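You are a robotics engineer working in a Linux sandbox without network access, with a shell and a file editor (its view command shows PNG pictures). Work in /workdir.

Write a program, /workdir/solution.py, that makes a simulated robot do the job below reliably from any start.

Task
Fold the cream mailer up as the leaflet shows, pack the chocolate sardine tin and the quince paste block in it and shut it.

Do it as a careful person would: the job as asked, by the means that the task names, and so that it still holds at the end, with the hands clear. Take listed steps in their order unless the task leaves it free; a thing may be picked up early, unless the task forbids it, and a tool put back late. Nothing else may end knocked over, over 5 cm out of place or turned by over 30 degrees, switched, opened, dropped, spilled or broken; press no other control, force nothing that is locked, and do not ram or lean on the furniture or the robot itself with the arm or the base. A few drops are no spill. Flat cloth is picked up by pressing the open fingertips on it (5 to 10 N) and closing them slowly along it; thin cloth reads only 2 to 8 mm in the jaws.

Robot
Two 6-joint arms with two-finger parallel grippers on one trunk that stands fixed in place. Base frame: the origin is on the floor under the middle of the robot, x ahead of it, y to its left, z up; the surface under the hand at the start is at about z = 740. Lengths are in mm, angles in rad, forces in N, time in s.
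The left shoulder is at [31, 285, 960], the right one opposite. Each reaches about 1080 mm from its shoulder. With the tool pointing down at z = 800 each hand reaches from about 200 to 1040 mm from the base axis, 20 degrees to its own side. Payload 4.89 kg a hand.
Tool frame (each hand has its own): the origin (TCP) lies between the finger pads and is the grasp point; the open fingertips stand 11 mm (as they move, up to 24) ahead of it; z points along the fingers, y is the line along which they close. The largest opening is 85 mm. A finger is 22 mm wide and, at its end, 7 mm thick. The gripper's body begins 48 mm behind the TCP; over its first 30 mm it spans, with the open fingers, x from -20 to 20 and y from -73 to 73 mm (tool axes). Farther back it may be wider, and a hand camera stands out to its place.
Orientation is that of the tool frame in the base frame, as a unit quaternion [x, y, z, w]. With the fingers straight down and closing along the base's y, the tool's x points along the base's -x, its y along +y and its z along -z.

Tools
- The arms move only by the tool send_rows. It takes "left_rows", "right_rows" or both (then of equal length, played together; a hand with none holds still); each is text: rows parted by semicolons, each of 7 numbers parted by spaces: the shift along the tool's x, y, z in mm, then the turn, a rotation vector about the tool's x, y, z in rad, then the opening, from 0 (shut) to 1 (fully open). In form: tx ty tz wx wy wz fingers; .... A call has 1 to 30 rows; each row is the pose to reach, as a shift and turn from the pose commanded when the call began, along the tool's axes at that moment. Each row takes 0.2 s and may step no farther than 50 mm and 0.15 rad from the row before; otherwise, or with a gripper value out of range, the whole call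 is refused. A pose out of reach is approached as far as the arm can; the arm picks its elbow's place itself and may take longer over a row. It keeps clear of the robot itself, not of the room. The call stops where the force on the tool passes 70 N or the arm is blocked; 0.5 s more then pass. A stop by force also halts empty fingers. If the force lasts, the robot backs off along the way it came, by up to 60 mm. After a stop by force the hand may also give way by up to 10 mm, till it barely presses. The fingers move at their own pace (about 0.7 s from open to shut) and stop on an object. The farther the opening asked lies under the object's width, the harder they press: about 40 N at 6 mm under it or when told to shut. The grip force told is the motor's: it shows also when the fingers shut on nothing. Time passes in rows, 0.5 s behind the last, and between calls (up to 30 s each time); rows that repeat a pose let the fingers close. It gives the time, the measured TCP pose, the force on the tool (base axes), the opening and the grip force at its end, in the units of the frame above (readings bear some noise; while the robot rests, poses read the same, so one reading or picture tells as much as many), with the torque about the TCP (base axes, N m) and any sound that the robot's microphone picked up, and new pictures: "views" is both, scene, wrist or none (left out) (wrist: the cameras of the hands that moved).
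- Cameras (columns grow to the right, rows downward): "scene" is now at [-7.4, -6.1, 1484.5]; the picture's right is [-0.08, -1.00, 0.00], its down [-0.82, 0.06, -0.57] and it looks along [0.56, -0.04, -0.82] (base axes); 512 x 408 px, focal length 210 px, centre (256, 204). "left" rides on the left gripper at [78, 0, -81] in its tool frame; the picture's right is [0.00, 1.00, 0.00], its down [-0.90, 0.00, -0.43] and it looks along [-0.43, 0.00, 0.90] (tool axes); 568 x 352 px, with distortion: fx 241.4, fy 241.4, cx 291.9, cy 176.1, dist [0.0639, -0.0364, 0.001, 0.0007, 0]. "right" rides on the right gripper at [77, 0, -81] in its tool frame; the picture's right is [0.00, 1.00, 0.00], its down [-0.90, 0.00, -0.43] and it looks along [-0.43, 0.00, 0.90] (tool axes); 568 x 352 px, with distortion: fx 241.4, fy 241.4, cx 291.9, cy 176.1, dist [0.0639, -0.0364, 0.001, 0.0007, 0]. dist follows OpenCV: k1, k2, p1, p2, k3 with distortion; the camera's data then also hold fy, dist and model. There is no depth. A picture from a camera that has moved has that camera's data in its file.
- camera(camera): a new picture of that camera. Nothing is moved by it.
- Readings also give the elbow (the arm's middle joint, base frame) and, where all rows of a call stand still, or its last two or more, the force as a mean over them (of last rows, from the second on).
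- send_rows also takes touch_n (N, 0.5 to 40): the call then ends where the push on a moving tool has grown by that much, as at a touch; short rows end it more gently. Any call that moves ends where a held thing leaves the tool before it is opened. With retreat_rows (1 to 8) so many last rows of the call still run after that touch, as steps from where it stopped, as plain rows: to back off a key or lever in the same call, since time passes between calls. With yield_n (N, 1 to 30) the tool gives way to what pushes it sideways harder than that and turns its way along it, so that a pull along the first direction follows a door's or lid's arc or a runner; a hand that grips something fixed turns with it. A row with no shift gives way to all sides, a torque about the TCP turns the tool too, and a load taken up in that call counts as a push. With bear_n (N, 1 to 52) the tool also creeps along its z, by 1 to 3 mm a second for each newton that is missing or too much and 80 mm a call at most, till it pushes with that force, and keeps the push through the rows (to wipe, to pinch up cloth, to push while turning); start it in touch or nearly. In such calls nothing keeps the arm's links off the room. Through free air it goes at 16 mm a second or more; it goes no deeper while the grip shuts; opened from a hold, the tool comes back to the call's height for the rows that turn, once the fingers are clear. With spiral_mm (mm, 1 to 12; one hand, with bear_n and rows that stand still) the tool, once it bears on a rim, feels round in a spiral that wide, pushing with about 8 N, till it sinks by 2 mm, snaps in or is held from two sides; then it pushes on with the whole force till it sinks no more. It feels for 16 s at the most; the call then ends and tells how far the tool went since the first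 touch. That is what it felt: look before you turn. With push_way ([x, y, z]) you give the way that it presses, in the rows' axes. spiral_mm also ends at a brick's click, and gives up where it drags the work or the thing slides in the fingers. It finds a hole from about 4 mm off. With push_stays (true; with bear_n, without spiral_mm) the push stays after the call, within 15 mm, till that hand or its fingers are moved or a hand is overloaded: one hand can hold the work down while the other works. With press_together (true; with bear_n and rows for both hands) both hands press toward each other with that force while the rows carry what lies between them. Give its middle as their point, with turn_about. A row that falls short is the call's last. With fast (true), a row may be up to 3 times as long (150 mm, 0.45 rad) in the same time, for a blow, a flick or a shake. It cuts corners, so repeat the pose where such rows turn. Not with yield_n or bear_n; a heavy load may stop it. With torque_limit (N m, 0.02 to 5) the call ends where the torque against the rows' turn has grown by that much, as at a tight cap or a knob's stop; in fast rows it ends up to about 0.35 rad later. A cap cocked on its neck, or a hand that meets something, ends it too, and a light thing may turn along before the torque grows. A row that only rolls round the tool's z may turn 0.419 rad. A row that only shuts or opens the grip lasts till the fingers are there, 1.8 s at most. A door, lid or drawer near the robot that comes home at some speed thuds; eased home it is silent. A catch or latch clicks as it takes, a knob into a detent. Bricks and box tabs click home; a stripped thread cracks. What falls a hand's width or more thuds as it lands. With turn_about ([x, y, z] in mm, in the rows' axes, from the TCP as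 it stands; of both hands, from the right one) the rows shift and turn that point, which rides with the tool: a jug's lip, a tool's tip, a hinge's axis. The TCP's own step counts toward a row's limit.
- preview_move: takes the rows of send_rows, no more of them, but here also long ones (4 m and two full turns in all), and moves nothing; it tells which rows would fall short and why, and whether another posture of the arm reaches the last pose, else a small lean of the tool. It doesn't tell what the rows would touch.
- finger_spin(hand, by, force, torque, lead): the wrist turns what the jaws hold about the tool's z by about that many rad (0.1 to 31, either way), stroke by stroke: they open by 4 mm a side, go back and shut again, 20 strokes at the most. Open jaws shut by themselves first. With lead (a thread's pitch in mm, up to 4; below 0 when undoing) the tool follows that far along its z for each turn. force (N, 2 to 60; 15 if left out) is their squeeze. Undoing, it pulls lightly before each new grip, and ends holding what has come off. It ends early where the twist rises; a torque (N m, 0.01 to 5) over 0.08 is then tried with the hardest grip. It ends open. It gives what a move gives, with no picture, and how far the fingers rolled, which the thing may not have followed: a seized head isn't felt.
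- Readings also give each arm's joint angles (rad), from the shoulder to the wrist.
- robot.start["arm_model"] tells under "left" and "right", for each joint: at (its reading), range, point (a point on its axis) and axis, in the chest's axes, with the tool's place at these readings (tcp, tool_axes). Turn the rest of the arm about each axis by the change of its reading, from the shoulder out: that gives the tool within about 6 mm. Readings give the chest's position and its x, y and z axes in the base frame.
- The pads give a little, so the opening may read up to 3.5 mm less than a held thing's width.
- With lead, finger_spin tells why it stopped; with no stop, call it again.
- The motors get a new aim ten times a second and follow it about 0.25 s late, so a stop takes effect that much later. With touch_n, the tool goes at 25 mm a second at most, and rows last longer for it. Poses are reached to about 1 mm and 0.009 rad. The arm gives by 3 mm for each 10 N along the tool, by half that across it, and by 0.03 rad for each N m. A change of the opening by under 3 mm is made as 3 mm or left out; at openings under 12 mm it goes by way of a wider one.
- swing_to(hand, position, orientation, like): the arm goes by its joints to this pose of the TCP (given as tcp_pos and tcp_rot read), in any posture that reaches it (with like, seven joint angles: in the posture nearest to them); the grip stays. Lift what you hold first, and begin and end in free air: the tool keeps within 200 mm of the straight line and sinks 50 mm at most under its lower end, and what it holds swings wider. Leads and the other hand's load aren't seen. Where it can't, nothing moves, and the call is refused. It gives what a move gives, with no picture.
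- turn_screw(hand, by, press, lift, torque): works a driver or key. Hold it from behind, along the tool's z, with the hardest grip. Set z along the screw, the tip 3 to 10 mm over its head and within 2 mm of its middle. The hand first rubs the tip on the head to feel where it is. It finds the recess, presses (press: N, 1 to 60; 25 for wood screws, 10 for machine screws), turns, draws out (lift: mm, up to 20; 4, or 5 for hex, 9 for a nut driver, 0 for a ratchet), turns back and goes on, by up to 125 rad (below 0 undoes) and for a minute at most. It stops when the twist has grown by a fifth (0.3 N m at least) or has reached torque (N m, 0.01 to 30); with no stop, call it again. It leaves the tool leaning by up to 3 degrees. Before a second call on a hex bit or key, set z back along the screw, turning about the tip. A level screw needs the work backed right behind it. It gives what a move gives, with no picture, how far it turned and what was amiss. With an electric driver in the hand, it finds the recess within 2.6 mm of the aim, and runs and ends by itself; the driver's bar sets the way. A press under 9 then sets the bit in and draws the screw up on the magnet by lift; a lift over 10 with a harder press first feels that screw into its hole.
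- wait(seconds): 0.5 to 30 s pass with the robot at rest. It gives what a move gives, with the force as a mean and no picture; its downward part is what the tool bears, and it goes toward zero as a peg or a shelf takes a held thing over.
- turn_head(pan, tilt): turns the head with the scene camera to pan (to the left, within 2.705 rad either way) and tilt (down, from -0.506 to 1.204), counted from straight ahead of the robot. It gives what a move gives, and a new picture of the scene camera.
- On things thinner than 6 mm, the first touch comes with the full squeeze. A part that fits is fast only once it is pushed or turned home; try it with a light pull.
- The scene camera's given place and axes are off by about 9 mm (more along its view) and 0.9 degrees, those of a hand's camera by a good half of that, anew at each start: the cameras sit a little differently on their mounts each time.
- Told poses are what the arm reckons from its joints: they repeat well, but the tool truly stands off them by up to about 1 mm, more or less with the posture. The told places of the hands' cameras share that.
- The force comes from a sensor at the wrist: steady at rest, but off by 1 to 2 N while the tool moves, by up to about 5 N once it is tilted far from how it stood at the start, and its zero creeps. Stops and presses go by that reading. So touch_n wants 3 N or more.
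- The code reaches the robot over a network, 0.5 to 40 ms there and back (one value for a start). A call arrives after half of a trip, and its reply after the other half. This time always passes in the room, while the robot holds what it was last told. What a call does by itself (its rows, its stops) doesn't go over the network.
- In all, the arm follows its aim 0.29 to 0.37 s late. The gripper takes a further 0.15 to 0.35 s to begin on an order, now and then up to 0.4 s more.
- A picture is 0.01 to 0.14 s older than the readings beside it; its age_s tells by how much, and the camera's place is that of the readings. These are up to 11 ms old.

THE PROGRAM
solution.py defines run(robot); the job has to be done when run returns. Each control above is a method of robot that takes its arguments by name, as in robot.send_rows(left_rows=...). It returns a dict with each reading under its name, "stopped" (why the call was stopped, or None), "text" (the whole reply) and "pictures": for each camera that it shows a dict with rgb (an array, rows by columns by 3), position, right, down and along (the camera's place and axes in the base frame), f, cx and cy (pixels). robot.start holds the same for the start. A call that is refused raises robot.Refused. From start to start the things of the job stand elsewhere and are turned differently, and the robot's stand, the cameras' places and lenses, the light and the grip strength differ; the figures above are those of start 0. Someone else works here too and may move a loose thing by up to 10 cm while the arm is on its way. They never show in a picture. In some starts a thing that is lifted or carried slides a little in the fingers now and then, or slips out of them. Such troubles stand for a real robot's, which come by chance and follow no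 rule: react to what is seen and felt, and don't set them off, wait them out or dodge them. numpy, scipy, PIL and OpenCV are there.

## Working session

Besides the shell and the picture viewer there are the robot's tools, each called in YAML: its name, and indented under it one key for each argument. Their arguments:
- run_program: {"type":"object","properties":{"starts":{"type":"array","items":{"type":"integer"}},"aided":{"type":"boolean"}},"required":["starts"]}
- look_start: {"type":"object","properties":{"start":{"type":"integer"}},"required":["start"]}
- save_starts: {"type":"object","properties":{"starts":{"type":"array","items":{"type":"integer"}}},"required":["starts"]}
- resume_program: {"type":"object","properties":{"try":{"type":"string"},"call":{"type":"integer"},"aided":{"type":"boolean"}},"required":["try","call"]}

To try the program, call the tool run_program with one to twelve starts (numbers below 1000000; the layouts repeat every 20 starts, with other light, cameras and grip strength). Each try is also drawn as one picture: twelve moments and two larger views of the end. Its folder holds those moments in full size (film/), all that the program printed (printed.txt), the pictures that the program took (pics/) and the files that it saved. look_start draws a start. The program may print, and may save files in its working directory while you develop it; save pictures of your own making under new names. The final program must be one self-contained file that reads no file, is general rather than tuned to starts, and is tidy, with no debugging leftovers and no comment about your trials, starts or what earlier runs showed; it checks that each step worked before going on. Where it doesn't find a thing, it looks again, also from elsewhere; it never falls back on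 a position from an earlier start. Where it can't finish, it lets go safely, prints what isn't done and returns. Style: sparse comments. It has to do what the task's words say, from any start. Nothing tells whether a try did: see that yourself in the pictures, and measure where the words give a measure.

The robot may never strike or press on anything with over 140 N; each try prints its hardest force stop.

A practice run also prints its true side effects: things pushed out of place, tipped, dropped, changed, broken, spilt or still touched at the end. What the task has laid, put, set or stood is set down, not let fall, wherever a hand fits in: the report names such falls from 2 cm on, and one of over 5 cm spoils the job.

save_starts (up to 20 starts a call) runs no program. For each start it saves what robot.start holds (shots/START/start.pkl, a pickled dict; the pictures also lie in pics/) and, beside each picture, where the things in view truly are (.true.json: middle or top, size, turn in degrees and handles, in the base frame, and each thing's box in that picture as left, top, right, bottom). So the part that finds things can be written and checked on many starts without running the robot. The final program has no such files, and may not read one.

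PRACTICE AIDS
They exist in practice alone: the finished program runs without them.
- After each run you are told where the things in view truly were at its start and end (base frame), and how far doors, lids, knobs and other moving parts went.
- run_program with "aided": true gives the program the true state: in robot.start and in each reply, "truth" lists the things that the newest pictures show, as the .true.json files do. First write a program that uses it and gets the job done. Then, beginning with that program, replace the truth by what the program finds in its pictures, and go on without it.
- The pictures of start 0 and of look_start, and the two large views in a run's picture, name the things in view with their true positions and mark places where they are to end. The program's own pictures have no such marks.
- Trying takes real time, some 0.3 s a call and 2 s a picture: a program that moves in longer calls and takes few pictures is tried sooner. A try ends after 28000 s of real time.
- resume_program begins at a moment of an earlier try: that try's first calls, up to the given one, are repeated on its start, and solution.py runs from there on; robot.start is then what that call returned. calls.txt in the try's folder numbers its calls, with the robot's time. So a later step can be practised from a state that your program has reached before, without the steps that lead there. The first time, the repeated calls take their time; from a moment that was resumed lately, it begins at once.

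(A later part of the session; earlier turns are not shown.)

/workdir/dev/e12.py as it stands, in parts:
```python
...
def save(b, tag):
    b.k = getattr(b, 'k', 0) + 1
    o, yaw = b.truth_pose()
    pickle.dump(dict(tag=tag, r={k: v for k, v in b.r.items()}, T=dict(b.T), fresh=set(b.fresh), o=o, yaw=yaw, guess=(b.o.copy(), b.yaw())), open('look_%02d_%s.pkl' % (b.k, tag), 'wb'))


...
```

run_program:
  starts: [2000,2001,2003,2004,2007,2008,2009,2011,2014,2016]

```text
start 2000: the program ran to its end; ended at 602 s after 243 calls; force stops 0; side effects: none; picture: runs/072_start2000/film.png
truly, at the start (base frame, mm): cream mailer middle [441.0, 120.0, 741.0], turned -113.0 degrees; chocolate sardine tin middle [579.0, -199.0, 758.0], turned -58.0 degrees; cream mailer inside top [445.0, 119.0, 743.0], turned -113.0 degrees; quince paste block middle [503.0, -253.0, 758.0], turned -51.0 degrees; cream mailer left back ear middle [571.0, 192.0, 741.0], turned to 0.0 degrees (shut 90.0, open 0.0); cream mailer left outer wall middle [490.0, 239.0, 741.0], turned to -0.0 degrees (shut 90.0, open 0.0); cream mailer left wall top middle [505.0, 273.0, 741.0], turned to 0.0 degrees (shut 90.0, open 0.0); cream mailer back wall middle [527.0, 84.0, 741.0], turned to -0.0 degrees (shut 90.0, open 0.0); cream mailer left inner wall middle [520.0, 308.0, 741.0], turned to 0.0 degrees (shut 90.0, open 0.0); cream mailer left lid wing middle [654.0, 148.0, 741.0], turned to 0.0 degrees (shut 90.0, open 0.0); cream mailer left front ear middle [401.0, 263.0, 741.0], turned to -0.0 degrees (shut 90.0, open 0.0); cream mailer lid middle [612.0, 49.0, 741.0], turned to -0.0 degrees (shut 90.0, open 0.0); cream mailer front wall middle [355.0, 157.0, 741.0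], turned to 0.0 degrees (shut 90.0, open 0.0); cream mailer right back ear middle [481.0, -22.0, 741.0], turned to 0.0 degrees (shut 90.0, open 0.0); order board middle [541.0, -226.0, 744.0], turned -54.0 degrees; cream mailer right outer wall middle [391.0, 2.0, 741.0], turned to -0.0 degrees (shut 90.0, open 0.0)
truly, at the end (base frame, mm): cream mailer right wall top middle [393.0, 26.0, 810.0], turned to 93.0 degrees (shut 90.0, open 0.0); cream mailer left wall top middle [394.0, 207.0, 810.0], turned to 93.7 degrees (shut 90.0, open 0.0); cream mailer right lid wing middle [394.0, 35.0, 782.0], turned to 92.2 degrees (shut 90.0, open 0.0); cream mailer left lid wing middle [396.0, 197.0, 783.0], turned to 93.4 degrees (shut 90.0, open 0.0); cream mailer right outer wall middle [393.0, 23.0, 776.0], turned to 89.6 degrees (shut 90.0, open 0.0); cream mailer left outer wall middle [394.0, 210.0, 776.0], turned to 89.6 degrees (shut 90.0, open 0.0); cream mailer right inner wall middle [393.0, 30.0, 776.0], turned to 86.4 degrees (shut 90.0, open 0.0); cream mailer left inner wall middle [394.0, 203.0, 776.0], turned to 85.7 degrees (shut 90.0, open 0.0); cream mailer lid middle [394.0, 116.0, 808.0], turned to 91.3 degrees (shut 90.0, open 0.0); cream mailer front wall middle [334.0, 117.0, 776.0], turned to 89.4 degrees (shut 90.0, open 0.0); cream mailer tuck flap middle [337.0, 117.0, 775.0], turned to 88.3 degrees (shut 90.0, open 0.0); cream mailer back wall middle [452.0, 116.0, 776.0], turned to 90.9 degrees (shut 90.0, open 0.0); order board middle [541.0, -226.0, 744.0], turned -54.0 degrees
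truly, parts that move: cream mailer left back ear turns from 90 (shut) to 0 (open) degrees: 0 at the start, -72 to 151.9 on the way, 89.5 at the end; cream mailer left outer wall turns from 90 (shut) to 0 (open) degrees: -0 at the start, -0 to 90.4 on the way, 89.6 at the end; cream mailer left wall top turns from 90 (shut) to 0 (open) degrees: 0 at the start, 0 to 99.6 on the way, 93.7 at the end; cream mailer back wall turns from 90 (shut) to 0 (open) degrees: -0 at the start, -0 to 159.3 on the way, 90.9 at the end; cream mailer left inner wall turns from 90 (shut) to 0 (open) degrees: 0 at the start, 0 to 100.5 on the way, 85.7 at the end; cream mailer left lid wing turns from 90 (shut) to 0 (open) degrees: 0 at the start, -0.1 to 160.6 on the way, 93.4 at the end; cream mailer left front ear turns from 90 (shut) to 0 (open) degrees: -0 at the start, -9.7 to 158.1 on the way, 89.5 at the end; cream mailer lid turns from 90 (shut) to 0 (open) degrees: -0 at the start, -69.5 to 91.4 on the way, 91.3 at the end

start 2001: the program ran to its end; ended at 689 s after 282 calls; force stops 0; side effects: none; picture: runs/072_start2001/film.png
truly, at the start (base frame, mm): cream mailer middle [444.0, 214.0, 741.0], turned -87.0 degrees; chocolate sardine tin middle [583.0, -130.0, 758.0], turned -12.0 degrees; cream mailer inside top [448.0, 214.0, 743.0], turned -87.0 degrees; quince paste block middle [571.0, -223.0, 758.0], turned -5.0 degrees; cream mailer left back ear middle [530.0, 335.0, 741.0], turned to 0.0 degrees (shut 90.0, open 0.0); cream mailer back wall middle [538.0, 219.0, 741.0], turned to -0.0 degrees (shut 90.0, open 0.0); cream mailer left lid wing middle [623.0, 332.0, 741.0], turned to 0.0 degrees (shut 90.0, open 0.0); order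 board middle [577.0, -177.0, 744.0], turned -8.0 degrees; cream mailer lid middle [629.0, 224.0, 741.0], turned to -0.0 degrees (shut 90.0, open 0.0); cream mailer left outer wall middle [437.0, 342.0, 741.0], turned to -0.0 degrees (shut 90.0, open 0.0); cream mailer left wall top middle [435.0, 379.0, 741.0], turned to 0.0 degrees (shut 90.0, open 0.0); cream mailer tuck flap middle [717.0, 229.0, 741.0], turned to -0.0 degrees (shut 90.0, open 0.0); cream mailer left inner wall middle [433.0, 417.0, 741.0], turned to 0.0 degrees (shut 90.0, open 0.0); cream mailer right back ear middle [543.0, 103.0, 741.0], turned to 0.0 degrees (shut 90.0, open 0.0); cream mailer right lid wing middle [635.0, 117.0, 741.0], turned to 0.0 degrees (shut 90.0, open 0.0); cream mailer left front ear middle [346.0, 325.0, 741.0], turned to -0.0 degrees (shut 90.0, open 0.0)
truly, at the end (base frame, mm): cream mailer right wall top middle [417.0, 124.0, 810.0], turned to 92.9 degrees (shut 90.0, open 0.0); cream mailer left wall top middle [401.0, 304.0, 810.0], turned to 93.7 degrees (shut 90.0, open 0.0); cream mailer right lid wing middle [417.0, 133.0, 782.0], turned to 91.7 degrees (shut 90.0, open 0.0); cream mailer left lid wing middle [403.0, 294.0, 783.0], turned to 93.9 degrees (shut 90.0, open 0.0); cream mailer right outer wall middle [417.0, 121.0, 776.0], turned to 89.6 degrees (shut 90.0, open 0.0); cream mailer left outer wall middle [401.0, 307.0, 776.0], turned to 89.6 degrees (shut 90.0, open 0.0); cream mailer right inner wall middle [416.0, 128.0, 776.0], turned to 86.5 degrees (shut 90.0, open 0.0); cream mailer lid middle [409.0, 214.0, 808.0], turned to 91.4 degrees (shut 90.0, open 0.0); cream mailer left inner wall middle [401.0, 300.0, 776.0], turned to 85.7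 degrees (shut 90.0, open 0.0); cream mailer front wall middle [350.0, 209.0, 776.0], turned to 89.5 degrees (shut 90.0, open 0.0); cream mailer tuck flap middle [353.0, 209.0, 775.0], turned to 88.2 degrees (shut 90.0, open 0.0); cream mailer back wall middle [467.0, 219.0, 776.0], turned to 90.9 degrees (shut 90.0, open 0.0); order board middle [577.0, -177.0, 744.0], turned -8.0 degrees
truly, parts that move: cream mailer left back ear turns from 90 (shut) to 0 (open) degrees: 0 at the start, -72.5 to 154.7 on the way, 89.5 at the end; cream mailer back wall turns from 90 (shut) to 0 (open) degrees: -0 at the start, -0 to 159.5 on the way, 90.9 at the end; cream mailer left lid wing turns from 90 (shut) to 0 (open) degrees: 0 at the start, 0 to 161.6 on the way, 93.9 at the end; cream mailer lid turns from 90 (shut) to 0 (open) degrees: -0 at the start, -69.4 to 91.4 on the way, 91.4 at the end; cream mailer left outer wall turns from 90 (shut) to 0 (open) degrees: -0 at the start, -0 to 90.4 on the way, 89.6 at the end; cream mailer left wall top turns from 90 (shut) to 0 (open) degrees: 0 at the start, 0 to 99.4 on the way, 93.7 at the end; cream mailer tuck flap turns from 90 (shut) to 0 (open) degrees: -0 at the start, -0.2 to 114.6 on the way, 88.2 at the end; cream mailer left inner wall turns from 90 (shut) to 0 (open) degrees: 0 at the start, 0 to 105.3 on the way, 85.7 at the end

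start 2003: the program ran to its end; ended at 629 s after 253 calls; force stops 0; side effects: none; picture: runs/072_start2003/film.png
truly, at the start (base frame, mm): cream mailer middle [403.0, 107.0, 741.0], turned -78.0 degrees; chocolate sardine tin middle [444.0, -314.0, 758.0], turned 149.0 degrees; cream mailer inside top [407.0, 107.0, 743.0], turned -78.0 degrees; quince paste block middle [487.0, -230.0, 758.0], turned 156.0 degrees; cream mailer lid middle [584.0, 145.0, 741.0], turned to -0.0 degrees (shut 90.0, open 0.0); cream mailer back wall middle [494.0, 126.0, 741.0], turned to -0.0 degrees (shut 90.0, open 0.0); cream mailer left lid wing middle [562.0, 251.0, 741.0], turned to 0.0 degrees (shut 90.0, open 0.0); cream mailer left back ear middle [469.0, 240.0, 741.0], turned to 0.0 degrees (shut 90.0, open 0.0); cream mailer tuck flap middle [670.0, 163.0, 741.0], turned to -0.0 degrees (shut 90.0, open 0.0); cream mailer right lid wing middle [607.0, 40.0, 741.0], turned to 0.0 degrees (shut 90.0, open 0.0); cream mailer right back ear middle [517.0, 12.0, 741.0], turned to 0.0 degrees (shut 90.0, open 0.0); leaflet middle [807.0, 122.0, 873.0], turned -88.0 degrees; order board middle [466.0, -272.0, 744.0], turned 153.0 degrees; cream mailer left outer wall middle [376.0, 232.0, 741.0], turned to -0.0 degrees (shut 90.0, open 0.0); cream mailer left wall top middle [368.0, 269.0, 741.0], turned to 0.0 degrees (shut 90.0, open 0.0); cream mailer right outer wall middle [429.0, -19.0, 741.0], turned to -0.0 degrees (shut 90.0, open 0.0)
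truly, at the end (base frame, mm): cream mailer right wall top middle [345.0, 45.0, 810.0], turned to 93.1 degrees (shut 90.0, open 0.0); cream mailer left wall top middle [342.0, 225.0, 810.0], turned to 93.6 degrees (shut 90.0, open 0.0); cream mailer right lid wing middle [346.0, 54.0, 782.0], turned to 92.4 degrees (shut 90.0, open 0.0); cream mailer left lid wing middle [344.0, 215.0, 783.0], turned to 92.8 degrees (shut 90.0, open 0.0); cream mailer right outer wall middle [345.0, 41.0, 776.0], turned to 89.6 degrees (shut 90.0, open 0.0); cream mailer right inner wall middle [345.0, 48.0, 776.0], turned to 86.3 degrees (shut 90.0, open 0.0); cream mailer lid middle [344.0, 135.0, 808.0], turned to 91.3 degrees (shut 90.0, open 0.0); cream mailer left outer wall middle [342.0, 228.0, 776.0], turned to 89.6 degrees (shut 90.0, open 0.0); cream mailer left inner wall middle [342.0, 221.0, 776.0], turned to 85.8 degrees (shut 90.0, open 0.0); cream mailer front wall middle [284.0, 134.0, 776.0], turned to 89.4 degrees (shut 90.0, open 0.0); cream mailer tuck flap middle [288.0, 134.0, 775.0], turned to 88.3 degrees (shut 90.0, open 0.0); cream mailer back wall middle [402.0, 136.0, 776.0], turned to 91.0 degrees (shut 90.0, open 0.0); order board middle [466.0, -272.0, 744.0], turned 153.0 degrees
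truly, parts that move: cream mailer lid turns from 90 (shut) to 0 (open) degrees: -0 at the start, -69.2 to 91.3 on the way, 91.3 at the end; cream mailer back wall turns from 90 (shut) to 0 (open) degrees: -0 at the start, -0 to 159.2 on the way, 91 at the end; cream mailer left lid wing turns from 90 (shut) to 0 (open) degrees: 0 at the start, 0 to 159.6 on the way, 92.8 at the end; cream mailer left back ear turns from 90 (shut) to 0 (open) degrees: 0 at the start, -71.7 to 152.9 on the way, 89.5 at the end; cream mailer tuck flap turns from 90 (shut) to 0 (open) degrees: -0 at the start, -0.5 to 114.2 on the way, 88.3 at the end; cream mailer right lid wing turns from 90 (shut) to 0 (open) degrees: 0 at the start, 0 to 159.2 on the way, 92.4 at the end; cream mailer right back ear turns from 90 (shut) to 0 (open) degrees: 0 at the start, -71.7 to 155.8 on the way, 89.5 at the end; cream mailer left outer wall turns from 90 (shut) to 0 (open) degrees: -0 at the start, -0 to 90.4 on the way, 89.6 at the end

start 2004: the program ran to its end; ended at 606 s after 240 calls; force stops 0; side effects: none; picture: runs/072_start2004/film.png
truly, at the start (base frame, mm): cream mailer middle [367.0, 135.0, 741.0], turned -96.0 degrees; chocolate sardine tin middle [404.0, -269.0, 758.0], turned -128.0 degrees; cream mailer inside top [371.0, 134.0, 743.0], turned -96.0 degrees; quince paste block middle [326.0, -217.0, 758.0], turned -121.0 degrees; cream mailer left lid wing middle [562.0, 224.0, 741.0], turned to 0.0 degrees (shut 90.0, open 0.0); cream mailer lid middle [551.0, 117.0, 741.0], turned to -0.0 degrees (shut 90.0, open 0.0); leaflet middle [802.0, 116.0, 873.0], turned -90.0 degrees; cream mailer tuck flap middle [639.0, 108.0, 741.0], turned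 to -0.0 degrees (shut 90.0, open 0.0); cream mailer back wall middle [460.0, 126.0, 741.0], turned to -0.0 degrees (shut 90.0, open 0.0); cream mailer left back ear middle [470.0, 242.0, 741.0], turned to 0.0 degrees (shut 90.0, open 0.0); cream mailer right lid wing middle [541.0, 10.0, 741.0], turned to 0.0 degrees (shut 90.0, open 0.0); cream mailer right back ear middle [447.0, 10.0, 741.0], turned to 0.0 degrees (shut 90.0, open 0.0); cream mailer left outer wall middle [379.0, 262.0, 741.0], turned to -0.0 degrees (shut 90.0, open 0.0); cream mailer left wall top middle [383.0, 300.0, 741.0], turned to 0.0 degrees (shut 90.0, open 0.0); cream mailer left inner wall middle [387.0, 337.0, 741.0], turned to 0.0 degrees (shut 90.0, open 0.0); order board middle [365.0, -243.0, 744.0], turned -124.0 degrees
truly, at the end (base frame, mm): cream mailer right wall top middle [347.0, 61.0, 810.0], turned to 93.0 degrees (shut 90.0, open 0.0); cream mailer left wall top middle [341.0, 242.0, 810.0], turned to 93.7 degrees (shut 90.0, open 0.0); cream mailer right lid wing middle [348.0, 71.0, 782.0], turned to 93.0 degrees (shut 90.0, open 0.0); cream mailer left lid wing middle [343.0, 232.0, 783.0], turned to 92.8 degrees (shut 90.0, open 0.0); cream mailer right outer wall middle [348.0, 58.0, 776.0], turned to 89.6 degrees (shut 90.0, open 0.0); cream mailer left outer wall middle [341.0, 245.0, 776.0], turned to 89.6 degrees (shut 90.0, open 0.0); cream mailer right inner wall middle [347.0, 65.0, 776.0], turned to 86.4 degrees (shut 90.0, open 0.0); cream mailer left inner wall middle [341.0, 238.0, 776.0], turned to 85.7 degrees (shut 90.0, open 0.0); cream mailer lid middle [345.0, 151.0, 808.0], turned to 91.2 degrees (shut 90.0, open 0.0); cream mailer front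 wall middle [285.0, 149.0, 776.0], turned to 89.3 degrees (shut 90.0, open 0.0); cream mailer tuck flap middle [288.0, 150.0, 775.0], turned to 88.4 degrees (shut 90.0, open 0.0); cream mailer back wall middle [403.0, 153.0, 776.0], turned to 91.1 degrees (shut 90.0, open 0.0); order board middle [365.0, -243.0, 744.0], turned -124.0 degrees
truly, parts that move: cream mailer left lid wing turns from 90 (shut) to 0 (open) degrees: 0 at the start, 0 to 159.4 on the way, 92.8 at the end; cream mailer lid turns from 90 (shut) to 0 (open) degrees: -0 at the start, -69.3 to 91.2 on the way, 91.2 at the end; cream mailer tuck flap turns from 90 (shut) to 0 (open) degrees: -0 at the start, -0.5 to 115.9 on the way, 88.4 at the end; cream mailer back wall turns from 90 (shut) to 0 (open) degrees: -0 at the start, -0 to 159.7 on the way, 91.1 at the end; cream mailer left back ear turns from 90 (shut) to 0 (open) degrees: 0 at the start, -73.1 to 152.3 on the way, 89.5 at the end; cream mailer right lid wing turns from 90 (shut) to 0 (open) degrees: 0 at the start, 0 to 159.8 on the way, 93 at the end; cream mailer right back ear turns from 90 (shut) to 0 (open) degrees: 0 at the start, -73.1 to 155.1 on the way, 89.5 at the end; cream mailer left outer wall turns from 90 (shut) to 0 (open) degrees: -0 at the start, -0 to 90.4 on the way, 89.6 at the end

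start 2007: the program ran to its end; ended at 618 s after 252 calls; force stops 0; side effects: none; picture: runs/072_start2007/film.png
truly, at the start (base frame, mm): cream mailer middle [559.0, 163.0, 741.0], turned -80.0 degrees; chocolate sardine tin middle [675.0, -230.0, 758.0], turned -169.0 degrees; cream mailer inside top [563.0, 164.0, 743.0], turned -80.0 degrees; quince paste block middle [651.0, -139.0, 758.0], turned -162.0 degrees; order board middle [663.0, -184.0, 744.0], turned -165.0 degrees; cream mailer right inner wall middle [593.0, -37.0, 741.0], turned to 0.0 degrees (shut 90.0, open 0.0); cream mailer left back ear middle [630.0, 293.0, 741.0], turned to 0.0 degrees (shut 90.0, open 0.0); cream mailer left lid wing middle [724.0, 301.0, 741.0], turned to 0.0 degrees (shut 90.0, open 0.0); cream mailer right wall top middle [587.0, 0.0, 741.0], turned to 0.0 degrees (shut 90.0, open 0.0); cream mailer back wall middle [651.0, 179.0, 741.0], turned to -0.0 degrees (shut 90.0, open 0.0); cream mailer left outer wall middle [537.0, 289.0, 741.0], turned to -0.0 degrees (shut 90.0, open 0.0); cream mailer lid middle [742.0, 194.0, 741.0], turned to -0.0 degrees (shut 90.0, open 0.0); cream mailer left wall top middle [531.0, 327.0, 741.0], turned to 0.0 degrees (shut 90.0, open 0.0); cream mailer right front ear middle [488.0, 33.0, 741.0], turned to -0.0 degrees (shut 90.0, open 0.0); cream mailer left inner wall middle [525.0, 364.0, 741.0], turned to 0.0 degrees (shut 90.0, open 0.0); cream mailer right outer wall middle [580.0, 37.0, 741.0], turned to -0.0 degrees (shut 90.0, open 0.0)
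truly, at the end (base frame, mm): cream mailer right wall top middle [462.0, 80.0, 810.0], turned to 93.8 degrees (shut 90.0, open 0.0); cream mailer left wall top middle [459.0, 261.0, 810.0], turned to 93.8 degrees (shut 90.0, open 0.0); cream mailer right lid wing middle [463.0, 90.0, 783.0], turned to 93.4 degrees (shut 90.0, open 0.0); cream mailer left lid wing middle [460.0, 251.0, 783.0], turned to 94.4 degrees (shut 90.0, open 0.0); cream mailer right outer wall middle [462.0, 77.0, 776.0], turned to 89.6 degrees (shut 90.0, open 0.0); cream mailer left outer wall middle [459.0, 264.0, 776.0], turned to 89.6 degrees (shut 90.0, open 0.0); cream mailer right inner wall middle [462.0, 84.0, 776.0], turned to 85.6 degrees (shut 90.0, open 0.0); cream mailer left inner wall middle [459.0, 257.0, 776.0], turned to 85.6 degrees (shut 90.0, open 0.0); cream mailer lid middle [461.0, 171.0, 808.0], turned to 91.2 degrees (shut 90.0, open 0.0); cream mailer front wall middle [401.0, 170.0, 776.0], turned to 89.3 degrees (shut 90.0, open 0.0); cream mailer back wall middle [519.0, 171.0, 776.0], turned to 91.1 degrees (shut 90.0, open 0.0); order board middle [663.0, -184.0, 744.0], turned -165.0 degrees
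truly, parts that move: cream mailer right inner wall turns from 90 (shut) to 0 (open) degrees: 0 at the start, 0 to 110 on the way, 85.6 at the end; cream mailer left back ear turns from 90 (shut) to 0 (open) degrees: 0 at the start, -71.5 to 154.3 on the way, 89.5 at the end; cream mailer left lid wing turns from 90 (shut) to 0 (open) degrees: 0 at the start, 0 to 162 on the way, 94.4 at the end; cream mailer right wall top turns from 90 (shut) to 0 (open) degrees: 0 at the start, 0 to 99.3 on the way, 93.8 at the end; cream mailer back wall turns from 90 (shut) to 0 (open) degrees: -0 at the start, -0 to 159.1 on the way, 91.1 at the end; cream mailer left outer wall turns from 90 (shut) to 0 (open) degrees: -0 at the start, -0 to 90.4 on the way, 89.6 at the end; cream mailer lid turns from 90 (shut) to 0 (open) degrees: -0 at the start, -70.1 to 91.2 on the way, 91.2 at the end; cream mailer left wall top turns from 90 (shut) to 0 (open) degrees: 0 at the start, 0 to 99.5 on the way, 93.8 at the end

start 2008: the program ran to its end; ended at 611 s after 254 calls; force stops 0; side effects: none; picture: runs/072_start2008/film.png
truly, at the start (base frame, mm): cream mailer middle [511.0, 194.0, 741.0], turned -106.0 degrees; chocolate sardine tin middle [453.0, -214.0, 758.0], turned 117.0 degrees; cream mailer inside top [515.0, 193.0, 743.0], turned -106.0 degrees; quince paste block middle [534.0, -166.0, 758.0], turned 124.0 degrees; cream mailer left inner wall middle [566.0, 390.0, 741.0], turned to 0.0 degrees (shut 90.0, open 0.0); cream mailer left wall top middle [556.0, 354.0, 741.0], turned to 0.0 degrees (shut 90.0, open 0.0); cream mailer left back ear middle [631.0, 282.0, 741.0], turned to 0.0 degrees (shut 90.0, open 0.0); cream mailer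 left outer wall middle [546.0, 318.0, 741.0], turned to -0.0 degrees (shut 90.0, open 0.0); cream mailer left lid wing middle [719.0, 248.0, 741.0], turned to 0.0 degrees (shut 90.0, open 0.0); cream mailer left front ear middle [454.0, 331.0, 741.0], turned to -0.0 degrees (shut 90.0, open 0.0); order board middle [493.0, -190.0, 744.0], turned 121.0 degrees; leaflet middle [917.0, 228.0, 873.0], turned -90.0 degrees; cream mailer back wall middle [602.0, 169.0, 741.0], turned to -0.0 degrees (shut 90.0, open 0.0); cream mailer lid middle [690.0, 144.0, 741.0], turned to -0.0 degrees (shut 90.0, open 0.0); cream mailer front wall middle [422.0, 219.0, 741.0], turned to 0.0 degrees (shut 90.0, open 0.0); cream mailer tuck flap middle [775.0, 121.0, 741.0], turned to -0.0 degrees (shut 90.0, open 0.0)
truly, at the end (base frame, mm): cream mailer right wall top middle [409.0, 102.0, 810.0], turned to 92.9 degrees (shut 90.0, open 0.0); cream mailer left wall top middle [410.0, 282.0, 810.0], turned to 94.2 degrees (shut 90.0, open 0.0); cream mailer right lid wing middle [410.0, 111.0, 783.0], turned to 93.2 degrees (shut 90.0, open 0.0); cream mailer left lid wing middle [411.0, 273.0, 783.0], turned to 92.6 degrees (shut 90.0, open 0.0); cream mailer right outer wall middle [409.0, 98.0, 776.0], turned to 89.6 degrees (shut 90.0, open 0.0); cream mailer right inner wall middle [409.0, 106.0, 776.0], turned to 86.5 degrees (shut 90.0, open 0.0); cream mailer left outer wall middle [410.0, 285.0, 776.0], turned to 89.6 degrees (shut 90.0, open 0.0); cream mailer lid middle [410.0, 192.0, 808.0], turned to 91.2 degrees (shut 90.0, open 0.0); cream mailer left inner wall middle [410.0, 278.0, 776.0], turned to 85.2 degrees (shut 90.0, open 0.0); cream mailer front wall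 middle [350.0, 192.0, 776.0], turned to 89.3 degrees (shut 90.0, open 0.0); cream mailer back wall middle [468.0, 191.0, 776.0], turned to 91.1 degrees (shut 90.0, open 0.0); order board middle [493.0, -190.0, 744.0], turned 121.0 degrees
truly, parts that move: cream mailer left inner wall turns from 90 (shut) to 0 (open) degrees: 0 at the start, 0 to 99.2 on the way, 85.2 at the end; cream mailer left wall top turns from 90 (shut) to 0 (open) degrees: 0 at the start, 0 to 99.1 on the way, 94.2 at the end; cream mailer left back ear turns from 90 (shut) to 0 (open) degrees: 0 at the start, -72.1 to 150.9 on the way, 89.5 at the end; cream mailer left outer wall turns from 90 (shut) to 0 (open) degrees: -0 at the start, -0 to 90.4 on the way, 89.6 at the end; cream mailer left lid wing turns from 90 (shut) to 0 (open) degrees: 0 at the start, 0 to 159.2 on the way, 92.6 at the end; cream mailer left front ear turns from 90 (shut) to 0 (open) degrees: -0 at the start, -9.3 to 159 on the way, 89.5 at the end; cream mailer back wall turns from 90 (shut) to 0 (open) degrees: -0 at the start, -0 to 159.4 on the way, 91.1 at the end; cream mailer lid turns from 90 (shut) to 0 (open) degrees: -0 at the start, -70.3 to 91.2 on the way, 91.2 at the end

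start 2009: the program ran to its end; ended at 629 s after 252 calls; force stops 0; side effects: none; picture: runs/072_start2009/film.png
truly, at the start (base frame, mm): cream mailer middle [477.0, 121.0, 741.0], turned -73.0 degrees; chocolate sardine tin middle [481.0, -267.0, 758.0], turned 157.0 degrees; cream mailer inside top [481.0, 122.0, 743.0], turned -73.0 degrees; quince paste block middle [511.0, -178.0, 758.0], turned 164.0 degrees; cream mailer left lid wing middle [624.0, 278.0, 741.0], turned to 0.0 degrees (shut 90.0, open 0.0); cream mailer left back ear middle [532.0, 259.0, 741.0], turned to 0.0 degrees (shut 90.0, open 0.0); cream mailer lid middle [655.0, 175.0, 741.0], turned to -0.0 degrees (shut 90.0, open 0.0); cream mailer back wall middle [567.0, 148.0, 741.0], turned to -0.0 degrees (shut 90.0, open 0.0); cream mailer tuck flap middle [739.0, 201.0, 741.0], turned to -0.0 degrees (shut 90.0, open 0.0); cream mailer left outer wall middle [440.0, 243.0, 741.0], turned to -0.0 degrees (shut 90.0, open 0.0); cream mailer left wall top middle [429.0, 279.0, 741.0], turned to 0.0 degrees (shut 90.0, open 0.0); cream mailer right lid wing middle [686.0, 72.0, 741.0], turned to 0.0 degrees (shut 90.0, open 0.0); cream mailer left inner wall middle [418.0, 315.0, 741.0], turned to 0.0 degrees (shut 90.0, open 0.0); order board middle [496.0, -222.0, 744.0], turned 161.0 degrees; cream mailer right back ear middle [600.0, 37.0, 741.0], turned to 0.0 degrees (shut 90.0, open 0.0); leaflet middle [912.0, 180.0, 873.0], turned -88.0 degrees
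truly, at the end (base frame, mm): cream mailer right wall top middle [419.0, 86.0, 810.0], turned to 93.0 degrees (shut 90.0, open 0.0); cream mailer left wall top middle [412.0, 267.0, 810.0], turned to 93.6 degrees (shut 90.0, open 0.0); cream mailer right lid wing middle [419.0, 96.0, 782.0], turned to 92.7 degrees (shut 90.0, open 0.0); cream mailer left lid wing middle [413.0, 257.0, 783.0], turned to 93.3 degrees (shut 90.0, open 0.0); cream mailer right outer wall middle [419.0, 83.0, 776.0], turned to 89.6 degrees (shut 90.0, open 0.0); cream mailer left outer wall middle [412.0, 270.0, 776.0], turned to 89.6 degrees (shut 90.0, open 0.0); cream mailer right inner wall middle [419.0, 90.0, 776.0], turned to 86.3 degrees (shut 90.0, open 0.0); cream mailer left inner wall middle [412.0, 263.0, 776.0], turned to 85.8 degrees (shut 90.0, open 0.0); cream mailer lid middle [416.0, 177.0, 808.0], turned to 91.2 degrees (shut 90.0, open 0.0); cream mailer front wall middle [356.0, 174.0, 776.0], turned to 89.3 degrees (shut 90.0, open 0.0); cream mailer tuck flap middle [359.0, 174.0, 775.0], turned to 88.4 degrees (shut 90.0, open 0.0); cream mailer back wall middle [474.0, 179.0, 776.0], turned to 91.1 degrees (shut 90.0, open 0.0); order board middle [496.0, -222.0, 744.0], turned 161.0 degrees
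truly, parts that move: cream mailer left lid wing turns from 90 (shut) to 0 (open) degrees: 0 at the start, 0 to 160.3 on the way, 93.3 at the end; cream mailer left back ear turns from 90 (shut) to 0 (open) degrees: 0 at the start, -72.3 to 153.3 on the way, 89.5 at the end; cream mailer lid turns from 90 (shut) to 0 (open) degrees: -0 at the start, -69.9 to 91.2 on the way, 91.2 at the end; cream mailer back wall turns from 90 (shut) to 0 (open) degrees: -0 at the start, -0 to 159.4 on the way, 91.1 at the end; cream mailer tuck flap turns from 90 (shut) to 0 (open) degrees: -0 at the start, -0.3 to 115.8 on the way, 88.4 at the end; cream mailer left outer wall turns from 90 (shut) to 0 (open) degrees: -0 at the start, -0 to 90.4 on the way, 89.6 at the end; cream mailer left wall top turns from 90 (shut) to 0 (open) degrees: 0 at the start, 0 to 99.3 on the way, 93.6 at the end; cream mailer right lid wing turns from 90 (shut) to 0 (open) degrees: 0 at the start, 0 to 159.3 on the way, 92.7 at the end

start 2011: the program ran to its end; ended at 595 s after 246 calls; force stops 0; side effects: none; picture: runs/072_start2011/film.png
truly, at the start (base frame, mm): cream mailer middle [551.0, 276.0, 741.0], turned -64.0 degrees; chocolate sardine tin middle [683.0, -162.0, 758.0], turned -130.0 degrees; cream mailer inside top [555.0, 278.0, 743.0], turned -64.0 degrees; quince paste block middle [607.0, -106.0, 758.0], turned -123.0 degrees; order board middle [645.0, -134.0, 744.0], turned -126.0 degrees; cream mailer left outer wall middle [495.0, 391.0, 741.0], turned to -0.0 degrees (shut 90.0, open 0.0); cream mailer left wall top middle [479.0, 425.0, 741.0], turned to 0.0 degrees (shut 90.0, open 0.0); cream mailer left front ear middle [417.0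, 340.0, 741.0], turned to -0.0 degrees (shut 90.0, open 0.0); cream mailer left inner wall middle [462.0, 459.0, 741.0], turned to 0.0 degrees (shut 90.0, open 0.0); cream mailer left back ear middle [583.0, 421.0, 741.0], turned to 0.0 degrees (shut 90.0, open 0.0); cream mailer front wall middle [467.0, 235.0, 741.0], turned to 0.0 degrees (shut 90.0, open 0.0); cream mailer back wall middle [635.0, 317.0, 741.0], turned to -0.0 degrees (shut 90.0, open 0.0); cream mailer right inner wall middle [640.0, 94.0, 741.0], turned to 0.0 degrees (shut 90.0, open 0.0); cream mailer left lid wing middle [671.0, 454.0, 741.0], turned to 0.0 degrees (shut 90.0, open 0.0); cream mailer right wall top middle [624.0, 127.0, 741.0], turned to 0.0 degrees (shut 90.0, open 0.0); cream mailer right front ear middle [519.0, 131.0, 741.0], turned to -0.0 degrees (shut 90.0, open 0.0)
truly, at the end (base frame, mm): cream mailer right wall top middle [460.0, 188.0, 810.0], turned to 93.0 degrees (shut 90.0, open 0.0); cream mailer left wall top middle [458.0, 369.0, 810.0], turned to 94.3 degrees (shut 90.0, open 0.0); cream mailer right lid wing middle [461.0, 198.0, 782.0], turned to 92.0 degrees (shut 90.0, open 0.0); cream mailer left lid wing middle [459.0, 360.0, 783.0], turned to 92.4 degrees (shut 90.0, open 0.0); cream mailer right outer wall middle [460.0, 185.0, 776.0], turned to 89.6 degrees (shut 90.0, open 0.0); cream mailer left outer wall middle [458.0, 372.0, 776.0], turned to 89.6 degrees (shut 90.0, open 0.0); cream mailer right inner wall middle [460.0, 192.0, 776.0], turned to 86.4 degrees (shut 90.0, open 0.0); cream mailer left inner wall middle [458.0, 365.0, 776.0], turned to 85.1 degrees (shut 90.0, open 0.0); cream mailer lid middle [459.0, 279.0, 808.0], turned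 to 91.2 degrees (shut 90.0, open 0.0); cream mailer front wall middle [400.0, 278.0, 776.0], turned to 89.3 degrees (shut 90.0, open 0.0); cream mailer tuck flap middle [403.0, 278.0, 775.0], turned to 88.4 degrees (shut 90.0, open 0.0); cream mailer back wall middle [517.0, 279.0, 776.0], turned to 91.1 degrees (shut 90.0, open 0.0)
truly, parts that move: cream mailer left outer wall turns from 90 (shut) to 0 (open) degrees: -0 at the start, -0 to 90.4 on the way, 89.6 at the end; cream mailer left wall top turns from 90 (shut) to 0 (open) degrees: 0 at the start, 0 to 99.3 on the way, 94.3 at the end; cream mailer left front ear turns from 90 (shut) to 0 (open) degrees: -0 at the start, -11.7 to 158.9 on the way, 89.6 at the end; cream mailer left inner wall turns from 90 (shut) to 0 (open) degrees: 0 at the start, 0 to 100.2 on the way, 85.1 at the end; cream mailer left back ear turns from 90 (shut) to 0 (open) degrees: 0 at the start, -73.1 to 151.8 on the way, 89.5 at the end; cream mailer front wall turns from 90 (shut) to 0 (open) degrees: 0 at the start, 0 to 140.6 on the way, 89.3 at the end; cream mailer back wall turns from 90 (shut) to 0 (open) degrees: -0 at the start, -0 to 159.7 on the way, 91.1 at the end; cream mailer right inner wall turns from 90 (shut) to 0 (open) degrees: 0 at the start, 0 to 110.8 on the way, 86.4 at the end

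start 2014: the program ran to its end; ended at 603 s after 250 calls; force stops 0; side effects: none; picture: runs/072_start2014/film.png
truly, at the start (base frame, mm): cream mailer middle [460.0, 131.0, 741.0], turned -75.0 degrees; chocolate sardine tin middle [601.0, -249.0, 758.0], turned -117.0 degrees; cream mailer inside top [464.0, 132.0, 743.0], turned -75.0 degrees; quince paste block middle [514.0, -213.0, 758.0], turned -110.0 degrees; cream mailer left lid wing middle [613.0, 282.0, 741.0], turned to 0.0 degrees (shut 90.0, open 0.0); cream mailer left back ear middle [520.0, 267.0, 741.0], turned to 0.0 degrees (shut 90.0, open 0.0); cream mailer lid middle [640.0, 178.0, 741.0], turned to -0.0 degrees (shut 90.0, open 0.0); cream mailer tuck flap middle [725.0, 200.0, 741.0], turned to -0.0 degrees (shut 90.0, open 0.0); leaflet middle [867.0, 178.0, 873.0], turned -90.0 degrees; cream mailer back wall middle [551.0, 155.0, 741.0], turned to -0.0 degrees (shut 90.0, open 0.0); cream mailer left outer wall middle [428.0, 255.0, 741.0], turned to -0.0 degrees (shut 90.0, open 0.0); cream mailer left wall top middle [418.0, 292.0, 741.0], turned to 0.0 degrees (shut 90.0, open 0.0); cream mailer left inner wall middle [409.0, 328.0, 741.0], turned to 0.0 degrees (shut 90.0, open 0.0); order board middle [557.0, -231.0, 744.0], turned -113.0 degrees; cream mailer right lid wing middle [667.0, 74.0, 741.0], turned to 0.0 degrees (shut 90.0, open 0.0); cream mailer right back ear middle [579.0, 42.0, 741.0], turned to 0.0 degrees (shut 90.0, open 0.0)
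truly, at the end (base frame, mm): cream mailer right wall top middle [395.0, 68.0, 810.0], turned to 94.0 degrees (shut 90.0, open 0.0); cream mailer left wall top middle [394.0, 249.0, 810.0], turned to 93.8 degrees (shut 90.0, open 0.0); cream mailer left lid wing middle [395.0, 239.0, 783.0], turned to 92.4 degrees (shut 90.0, open 0.0); cream mailer right lid wing middle [396.0, 78.0, 782.0], turned to 93.2 degrees (shut 90.0, open 0.0); cream mailer right outer wall middle [395.0, 65.0, 776.0], turned to 89.6 degrees (shut 90.0, open 0.0); cream mailer left outer wall middle [394.0, 252.0, 776.0], turned to 89.6 degrees (shut 90.0, open 0.0); cream mailer right inner wall middle [395.0, 72.0, 776.0], turned to 85.4 degrees (shut 90.0, open 0.0); cream mailer left inner wall middle [394.0, 245.0, 776.0], turned to 85.6 degrees (shut 90.0, open 0.0); cream mailer lid middle [395.0, 158.0, 808.0], turned to 91.2 degrees (shut 90.0, open 0.0); cream mailer front wall middle [335.0, 158.0, 776.0], turned to 89.3 degrees (shut 90.0, open 0.0); cream mailer tuck flap middle [338.0, 158.0, 775.0], turned to 88.4 degrees (shut 90.0, open 0.0); cream mailer back wall middle [453.0, 159.0, 776.0], turned to 91.1 degrees (shut 90.0, open 0.0); order board middle [557.0, -231.0, 744.0], turned -113.0 degrees
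truly, parts that move: cream mailer left lid wing turns from 90 (shut) to 0 (open) degrees: 0 at the start, 0 to 159.2 on the way, 92.4 at the end; cream mailer left back ear turns from 90 (shut) to 0 (open) degrees: 0 at the start, -72 to 152.5 on the way, 89.5 at the end; cream mailer lid turns from 90 (shut) to 0 (open) degrees: -0 at the start, -69.8 to 91.2 on the way, 91.2 at the end; cream mailer tuck flap turns from 90 (shut) to 0 (open) degrees: -0 at the start, -0.5 to 116.5 on the way, 88.4 at the end; cream mailer back wall turns from 90 (shut) to 0 (open) degrees: -0 at the start, -0 to 159.3 on the way, 91.1 at the end; cream mailer left outer wall turns from 90 (shut) to 0 (open) degrees: -0 at the start, -0 to 90.4 on the way, 89.6 at the end; cream mailer left wall top turns from 90 (shut) to 0 (open) degrees: 0 at the start, 0 to 99.6 on the way, 93.8 at the end; cream mailer left inner wall turns from 90 (shut) to 0 (open) degrees: 0 at the start, 0 to 105.8 on the way, 85.6 at the end

start 2016: the program ran to its end; ended at 690 s after 274 calls; force stops 0; side effects: none; picture: runs/072_start2016/film.png
truly, at the start (base frame, mm): cream mailer middle [489.0, 164.0, 741.0], turned -102.0 degrees; chocolate sardine tin middle [605.0, -160.0, 758.0], turned -88.0 degrees; cream mailer inside top [493.0, 163.0, 743.0], turned -102.0 degrees; quince paste block middle [512.0, -169.0, 758.0], turned -81.0 degrees; cream mailer left back ear middle [603.0, 258.0, 741.0], turned to 0.0 degrees (shut 90.0, open 0.0); cream mailer left lid wing middle [693.0, 230.0, 741.0], turned to 0.0 degrees (shut 90.0, open 0.0); cream mailer left wall top middle [524.0, 326.0, 741.0], turned to 0.0 degrees (shut 90.0, open 0.0); cream mailer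 left outer wall middle [516.0, 289.0, 741.0], turned to -0.0 degrees (shut 90.0, open 0.0); cream mailer left inner wall middle [531.0, 362.0, 741.0], turned to 0.0 degrees (shut 90.0, open 0.0); order board middle [558.0, -165.0, 744.0], turned -84.0 degrees; cream mailer back wall middle [581.0, 144.0, 741.0], turned to -0.0 degrees (shut 90.0, open 0.0); cream mailer lid middle [670.0, 125.0, 741.0], turned to -0.0 degrees (shut 90.0, open 0.0); leaflet middle [918.0, 238.0, 873.0], turned -90.0 degrees; cream mailer left front ear middle [423.0, 297.0, 741.0], turned to -0.0 degrees (shut 90.0, open 0.0); cream mailer tuck flap middle [757.0, 107.0, 741.0], turned to -0.0 degrees (shut 90.0, open 0.0); cream mailer front wall middle [398.0, 183.0, 741.0], turned to 0.0 degrees (shut 90.0, open 0.0)
truly, at the end (base frame, mm): cream mailer left wall top middle [412.0, 279.0, 810.0], turned to 93.7 degrees (shut 90.0, open 0.0); cream mailer right wall top middle [418.0, 99.0, 810.0], turned to 93.1 degrees (shut 90.0, open 0.0); cream mailer left lid wing middle [414.0, 270.0, 783.0], turned to 92.9 degrees (shut 90.0, open 0.0); cream mailer right lid wing middle [419.0, 109.0, 783.0], turned to 93.6 degrees (shut 90.0, open 0.0); cream mailer left outer wall middle [412.0, 283.0, 776.0], turned to 89.6 degrees (shut 90.0, open 0.0); cream mailer right outer wall middle [418.0, 96.0, 776.0], turned to 89.6 degrees (shut 90.0, open 0.0); cream mailer left inner wall middle [412.0, 276.0, 776.0], turned to 85.7 degrees (shut 90.0, open 0.0); cream mailer right inner wall middle [418.0, 103.0, 776.0], turned to 86.3 degrees (shut 90.0, open 0.0); cream mailer lid middle [415.0, 189.0, 808.0], turned to 91.2 degrees (shut 90.0, open 0.0); cream mailer front wall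 middle [355.0, 187.0, 776.0], turned to 89.3 degrees (shut 90.0, open 0.0); cream mailer tuck flap middle [358.0, 188.0, 775.0], turned to 88.4 degrees (shut 90.0, open 0.0); cream mailer back wall middle [473.0, 191.0, 776.0], turned to 91.1 degrees (shut 90.0, open 0.0); order board middle [558.0, -165.0, 744.0], turned -84.0 degrees
truly, parts that move: cream mailer left back ear turns from 90 (shut) to 0 (open) degrees: 0 at the start, -72 to 151 on the way, 89.5 at the end; cream mailer left lid wing turns from 90 (shut) to 0 (open) degrees: 0 at the start, 0 to 159.6 on the way, 92.9 at the end; cream mailer left wall top turns from 90 (shut) to 0 (open) degrees: 0 at the start, 0 to 99.2 on the way, 93.7 at the end; cream mailer left outer wall turns from 90 (shut) to 0 (open) degrees: -0 at the start, -0 to 90.4 on the way, 89.6 at the end; cream mailer left inner wall turns from 90 (shut) to 0 (open) degrees: 0 at the start, 0 to 105.1 on the way, 85.7 at the end; cream mailer back wall turns from 90 (shut) to 0 (open) degrees: -0 at the start, -0 to 159.3 on the way, 91.1 at the end; cream mailer lid turns from 90 (shut) to 0 (open) degrees: -0 at the start, -69.3 to 91.2 on the way, 91.2 at the end; cream mailer left front ear turns from 90 (shut) to 0 (open) degrees: -0 at the start, -9 to 159.4 on the way, 89.6 at the end
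```

```bash
cd /workdir; wc -c runs/072*/printed.txt; for s in 2000 2001 2016; do echo $s; ls runs/072_start$s/pics | grep png | sed 's/.png//' | tr '\n' ' ' | sed 's/_left/L/g; s/_right/R/g'; echo; done; cat mont.py; sed -n 1,6p runs/072_start2001/calls.txt; cat runs/072_start2001/pics/010_left.json 2>/dev/null | head -c 600
```

```text
0 runs/072_start2000/printed.txt
0 runs/072_start2001/printed.txt
0 runs/072_start2003/printed.txt
0 runs/072_start2004/printed.txt
0 runs/072_start2007/printed.txt
0 runs/072_start2008/printed.txt
0 runs/072_start2009/printed.txt
0 runs/072_start2011/printed.txt
0 runs/072_start2014/printed.txt
0 runs/072_start2016/printed.txt
0 total
2000
000L 000R 000_scene 001L 001R 002L 002R 004L 004R 005L 005R 016L 016R 017L 017R 037L 037R 039L 039R 070L 070R 072L 072R 091L 091R 093L 093R 113L 113R 114L 114R 133L 133R 135L 135R 168L 168R 170L 202L 202R 203R 204R 205R 210R 215L 215R 216R 217R 219R 223R 228L 228R 229L 229R 240L 240R 241L 241R 252L 252R 253R 267L 267R 268L 288L 288R 
2001
000L 000R 000_scene 001L 001R 002L 002R 004L 004R 005L 005R 014L 014R 016L 016R 038L 038R 040L 040R 080L 080R 082L 082R 101L 101R 103L 103R 122L 122R 124L 124R 143L 143R 144L 144R 176L 176R 179L 209L 209R 210R 211R 212R 217R 222L 222R 223R 225R 226R 230R 235L 235R 237L 237R 247L 247R 249L 249R 259L 259R 261R 274L 274R 276L 299L 299R 300L 309L 309R 329L 329R 
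2016
000L 000R 000_scene 001L 001R 002L 002R 004L 004R 005L 005R 016L 016R 017L 017R 039L 039R 041L 041R 073L 073R 075L 075R 094L 094R 096L 096R 115L 115R 117L 117R 136L 136R 137L 137R 163L 163R 164L 164R 202L 202R 204L 235L 235R 236R 238R 239R 243R 248L 248R 250R 251R 252R 256R 261L 261R 263L 263R 273L 273R 274L 274R 285L 285R 286R 300L 300R 301L 321L 321R 
import sys
from PIL import Image
out,cols,scale=sys.argv[1],int(sys.argv[2]),float(sys.argv[3])
ims=[Image.open(f).convert('RGB') for f in sys.argv[4:]]
ims=[i.resize((int(i.width*scale),int(i.height*scale)),Image.LANCZOS) for i in ims]
w=max(i.width for i in ims);h=max(i.height for i in ims)
W=Image.new('RGB',(w*cols,h*((len(ims)+cols-1)//cols)))
for k,i in enumerate(ims): W.paste(i,((k%cols)*w,(k//cols)*h))
W.save(out)
1 4.1 s send_rows
2 7.6 s send_rows
3 11.0 s send_rows
4 17.5 s send_rows
5 19.6 s send_rows
6 21.3 s send_rows
```

View /workdir/runs/072_start2001/film.png

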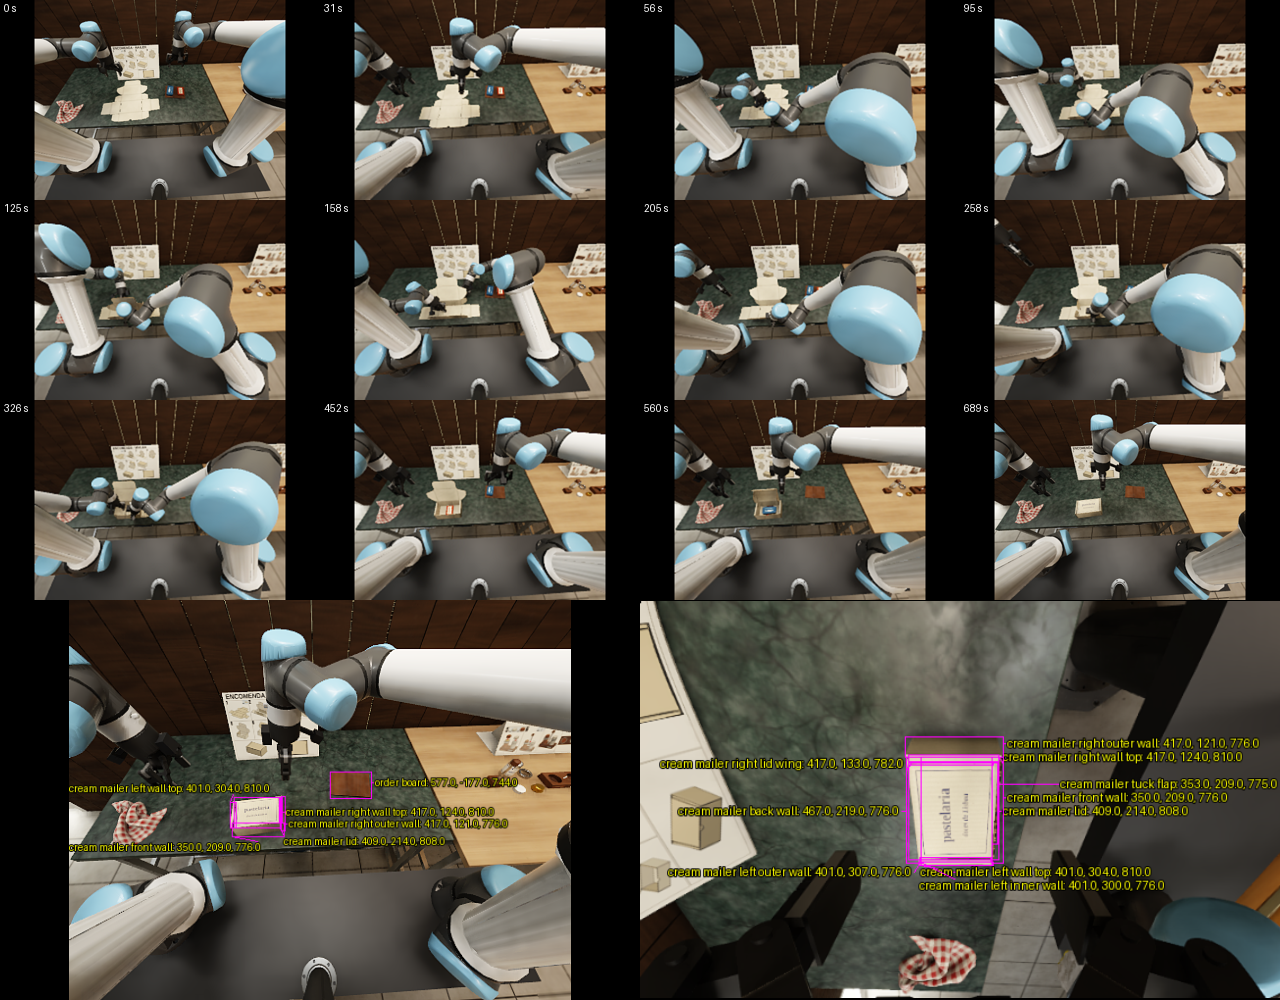

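```bash
cd /workdir && cat > dev/ends.py <<'E'
import sys,glob,os
from PIL import Image, ImageDraw
dirs=sorted(glob.glob('runs/%s_start*'%sys.argv[1]))
W=Image.new('RGB',(5*300,((len(dirs)+4)//5)*170))
for k,d in enumerate(dirs):
    L={f[-12:-9] for f in glob.glob(d+'/pics/*_left.png')}; R={f[-13:-10] for f in glob.glob(d+'/pics/*_right.png')}
    both=sorted(L&R); tuck=max(R-L)
    pre=[n for n in both if n>tuck][0]
    for j,n in enumerate((pre,both[-1])):
        im=Image.open('%s/pics/%s_right.png'%(d,n)).convert('RGB').crop((210,95,360,265))
        W.paste(im,((k%5)*300+150*j,(k//5)*170))
    ImageDraw.Draw(W).text(((k%5)*300+3,(k//5)*170+2),d.split('start')[1],fill='yellow')
W.save('dev/ends.png')
E
python3 dev/ends.py 072; python3 - <<'E'
from PIL import Image
fs=['2001/pics/274_right','2001/pics/299_right','2001/pics/299_left','2001/pics/309_right','2016/pics/163_left','2016/pics/163_right']
W=Image.new('RGB',(1200,800))
for k,f in enumerate(fs):
    W.paste(Image.open('/workdir/runs/072_start%s.png'%f).convert('RGB').crop((185,70,395,280)).resize((400,400),Image.LANCZOS),((k%3)*400,(k//3)*400))
W.save('/workdir/dev/retry.png')
E
```

```text
(no output)
```

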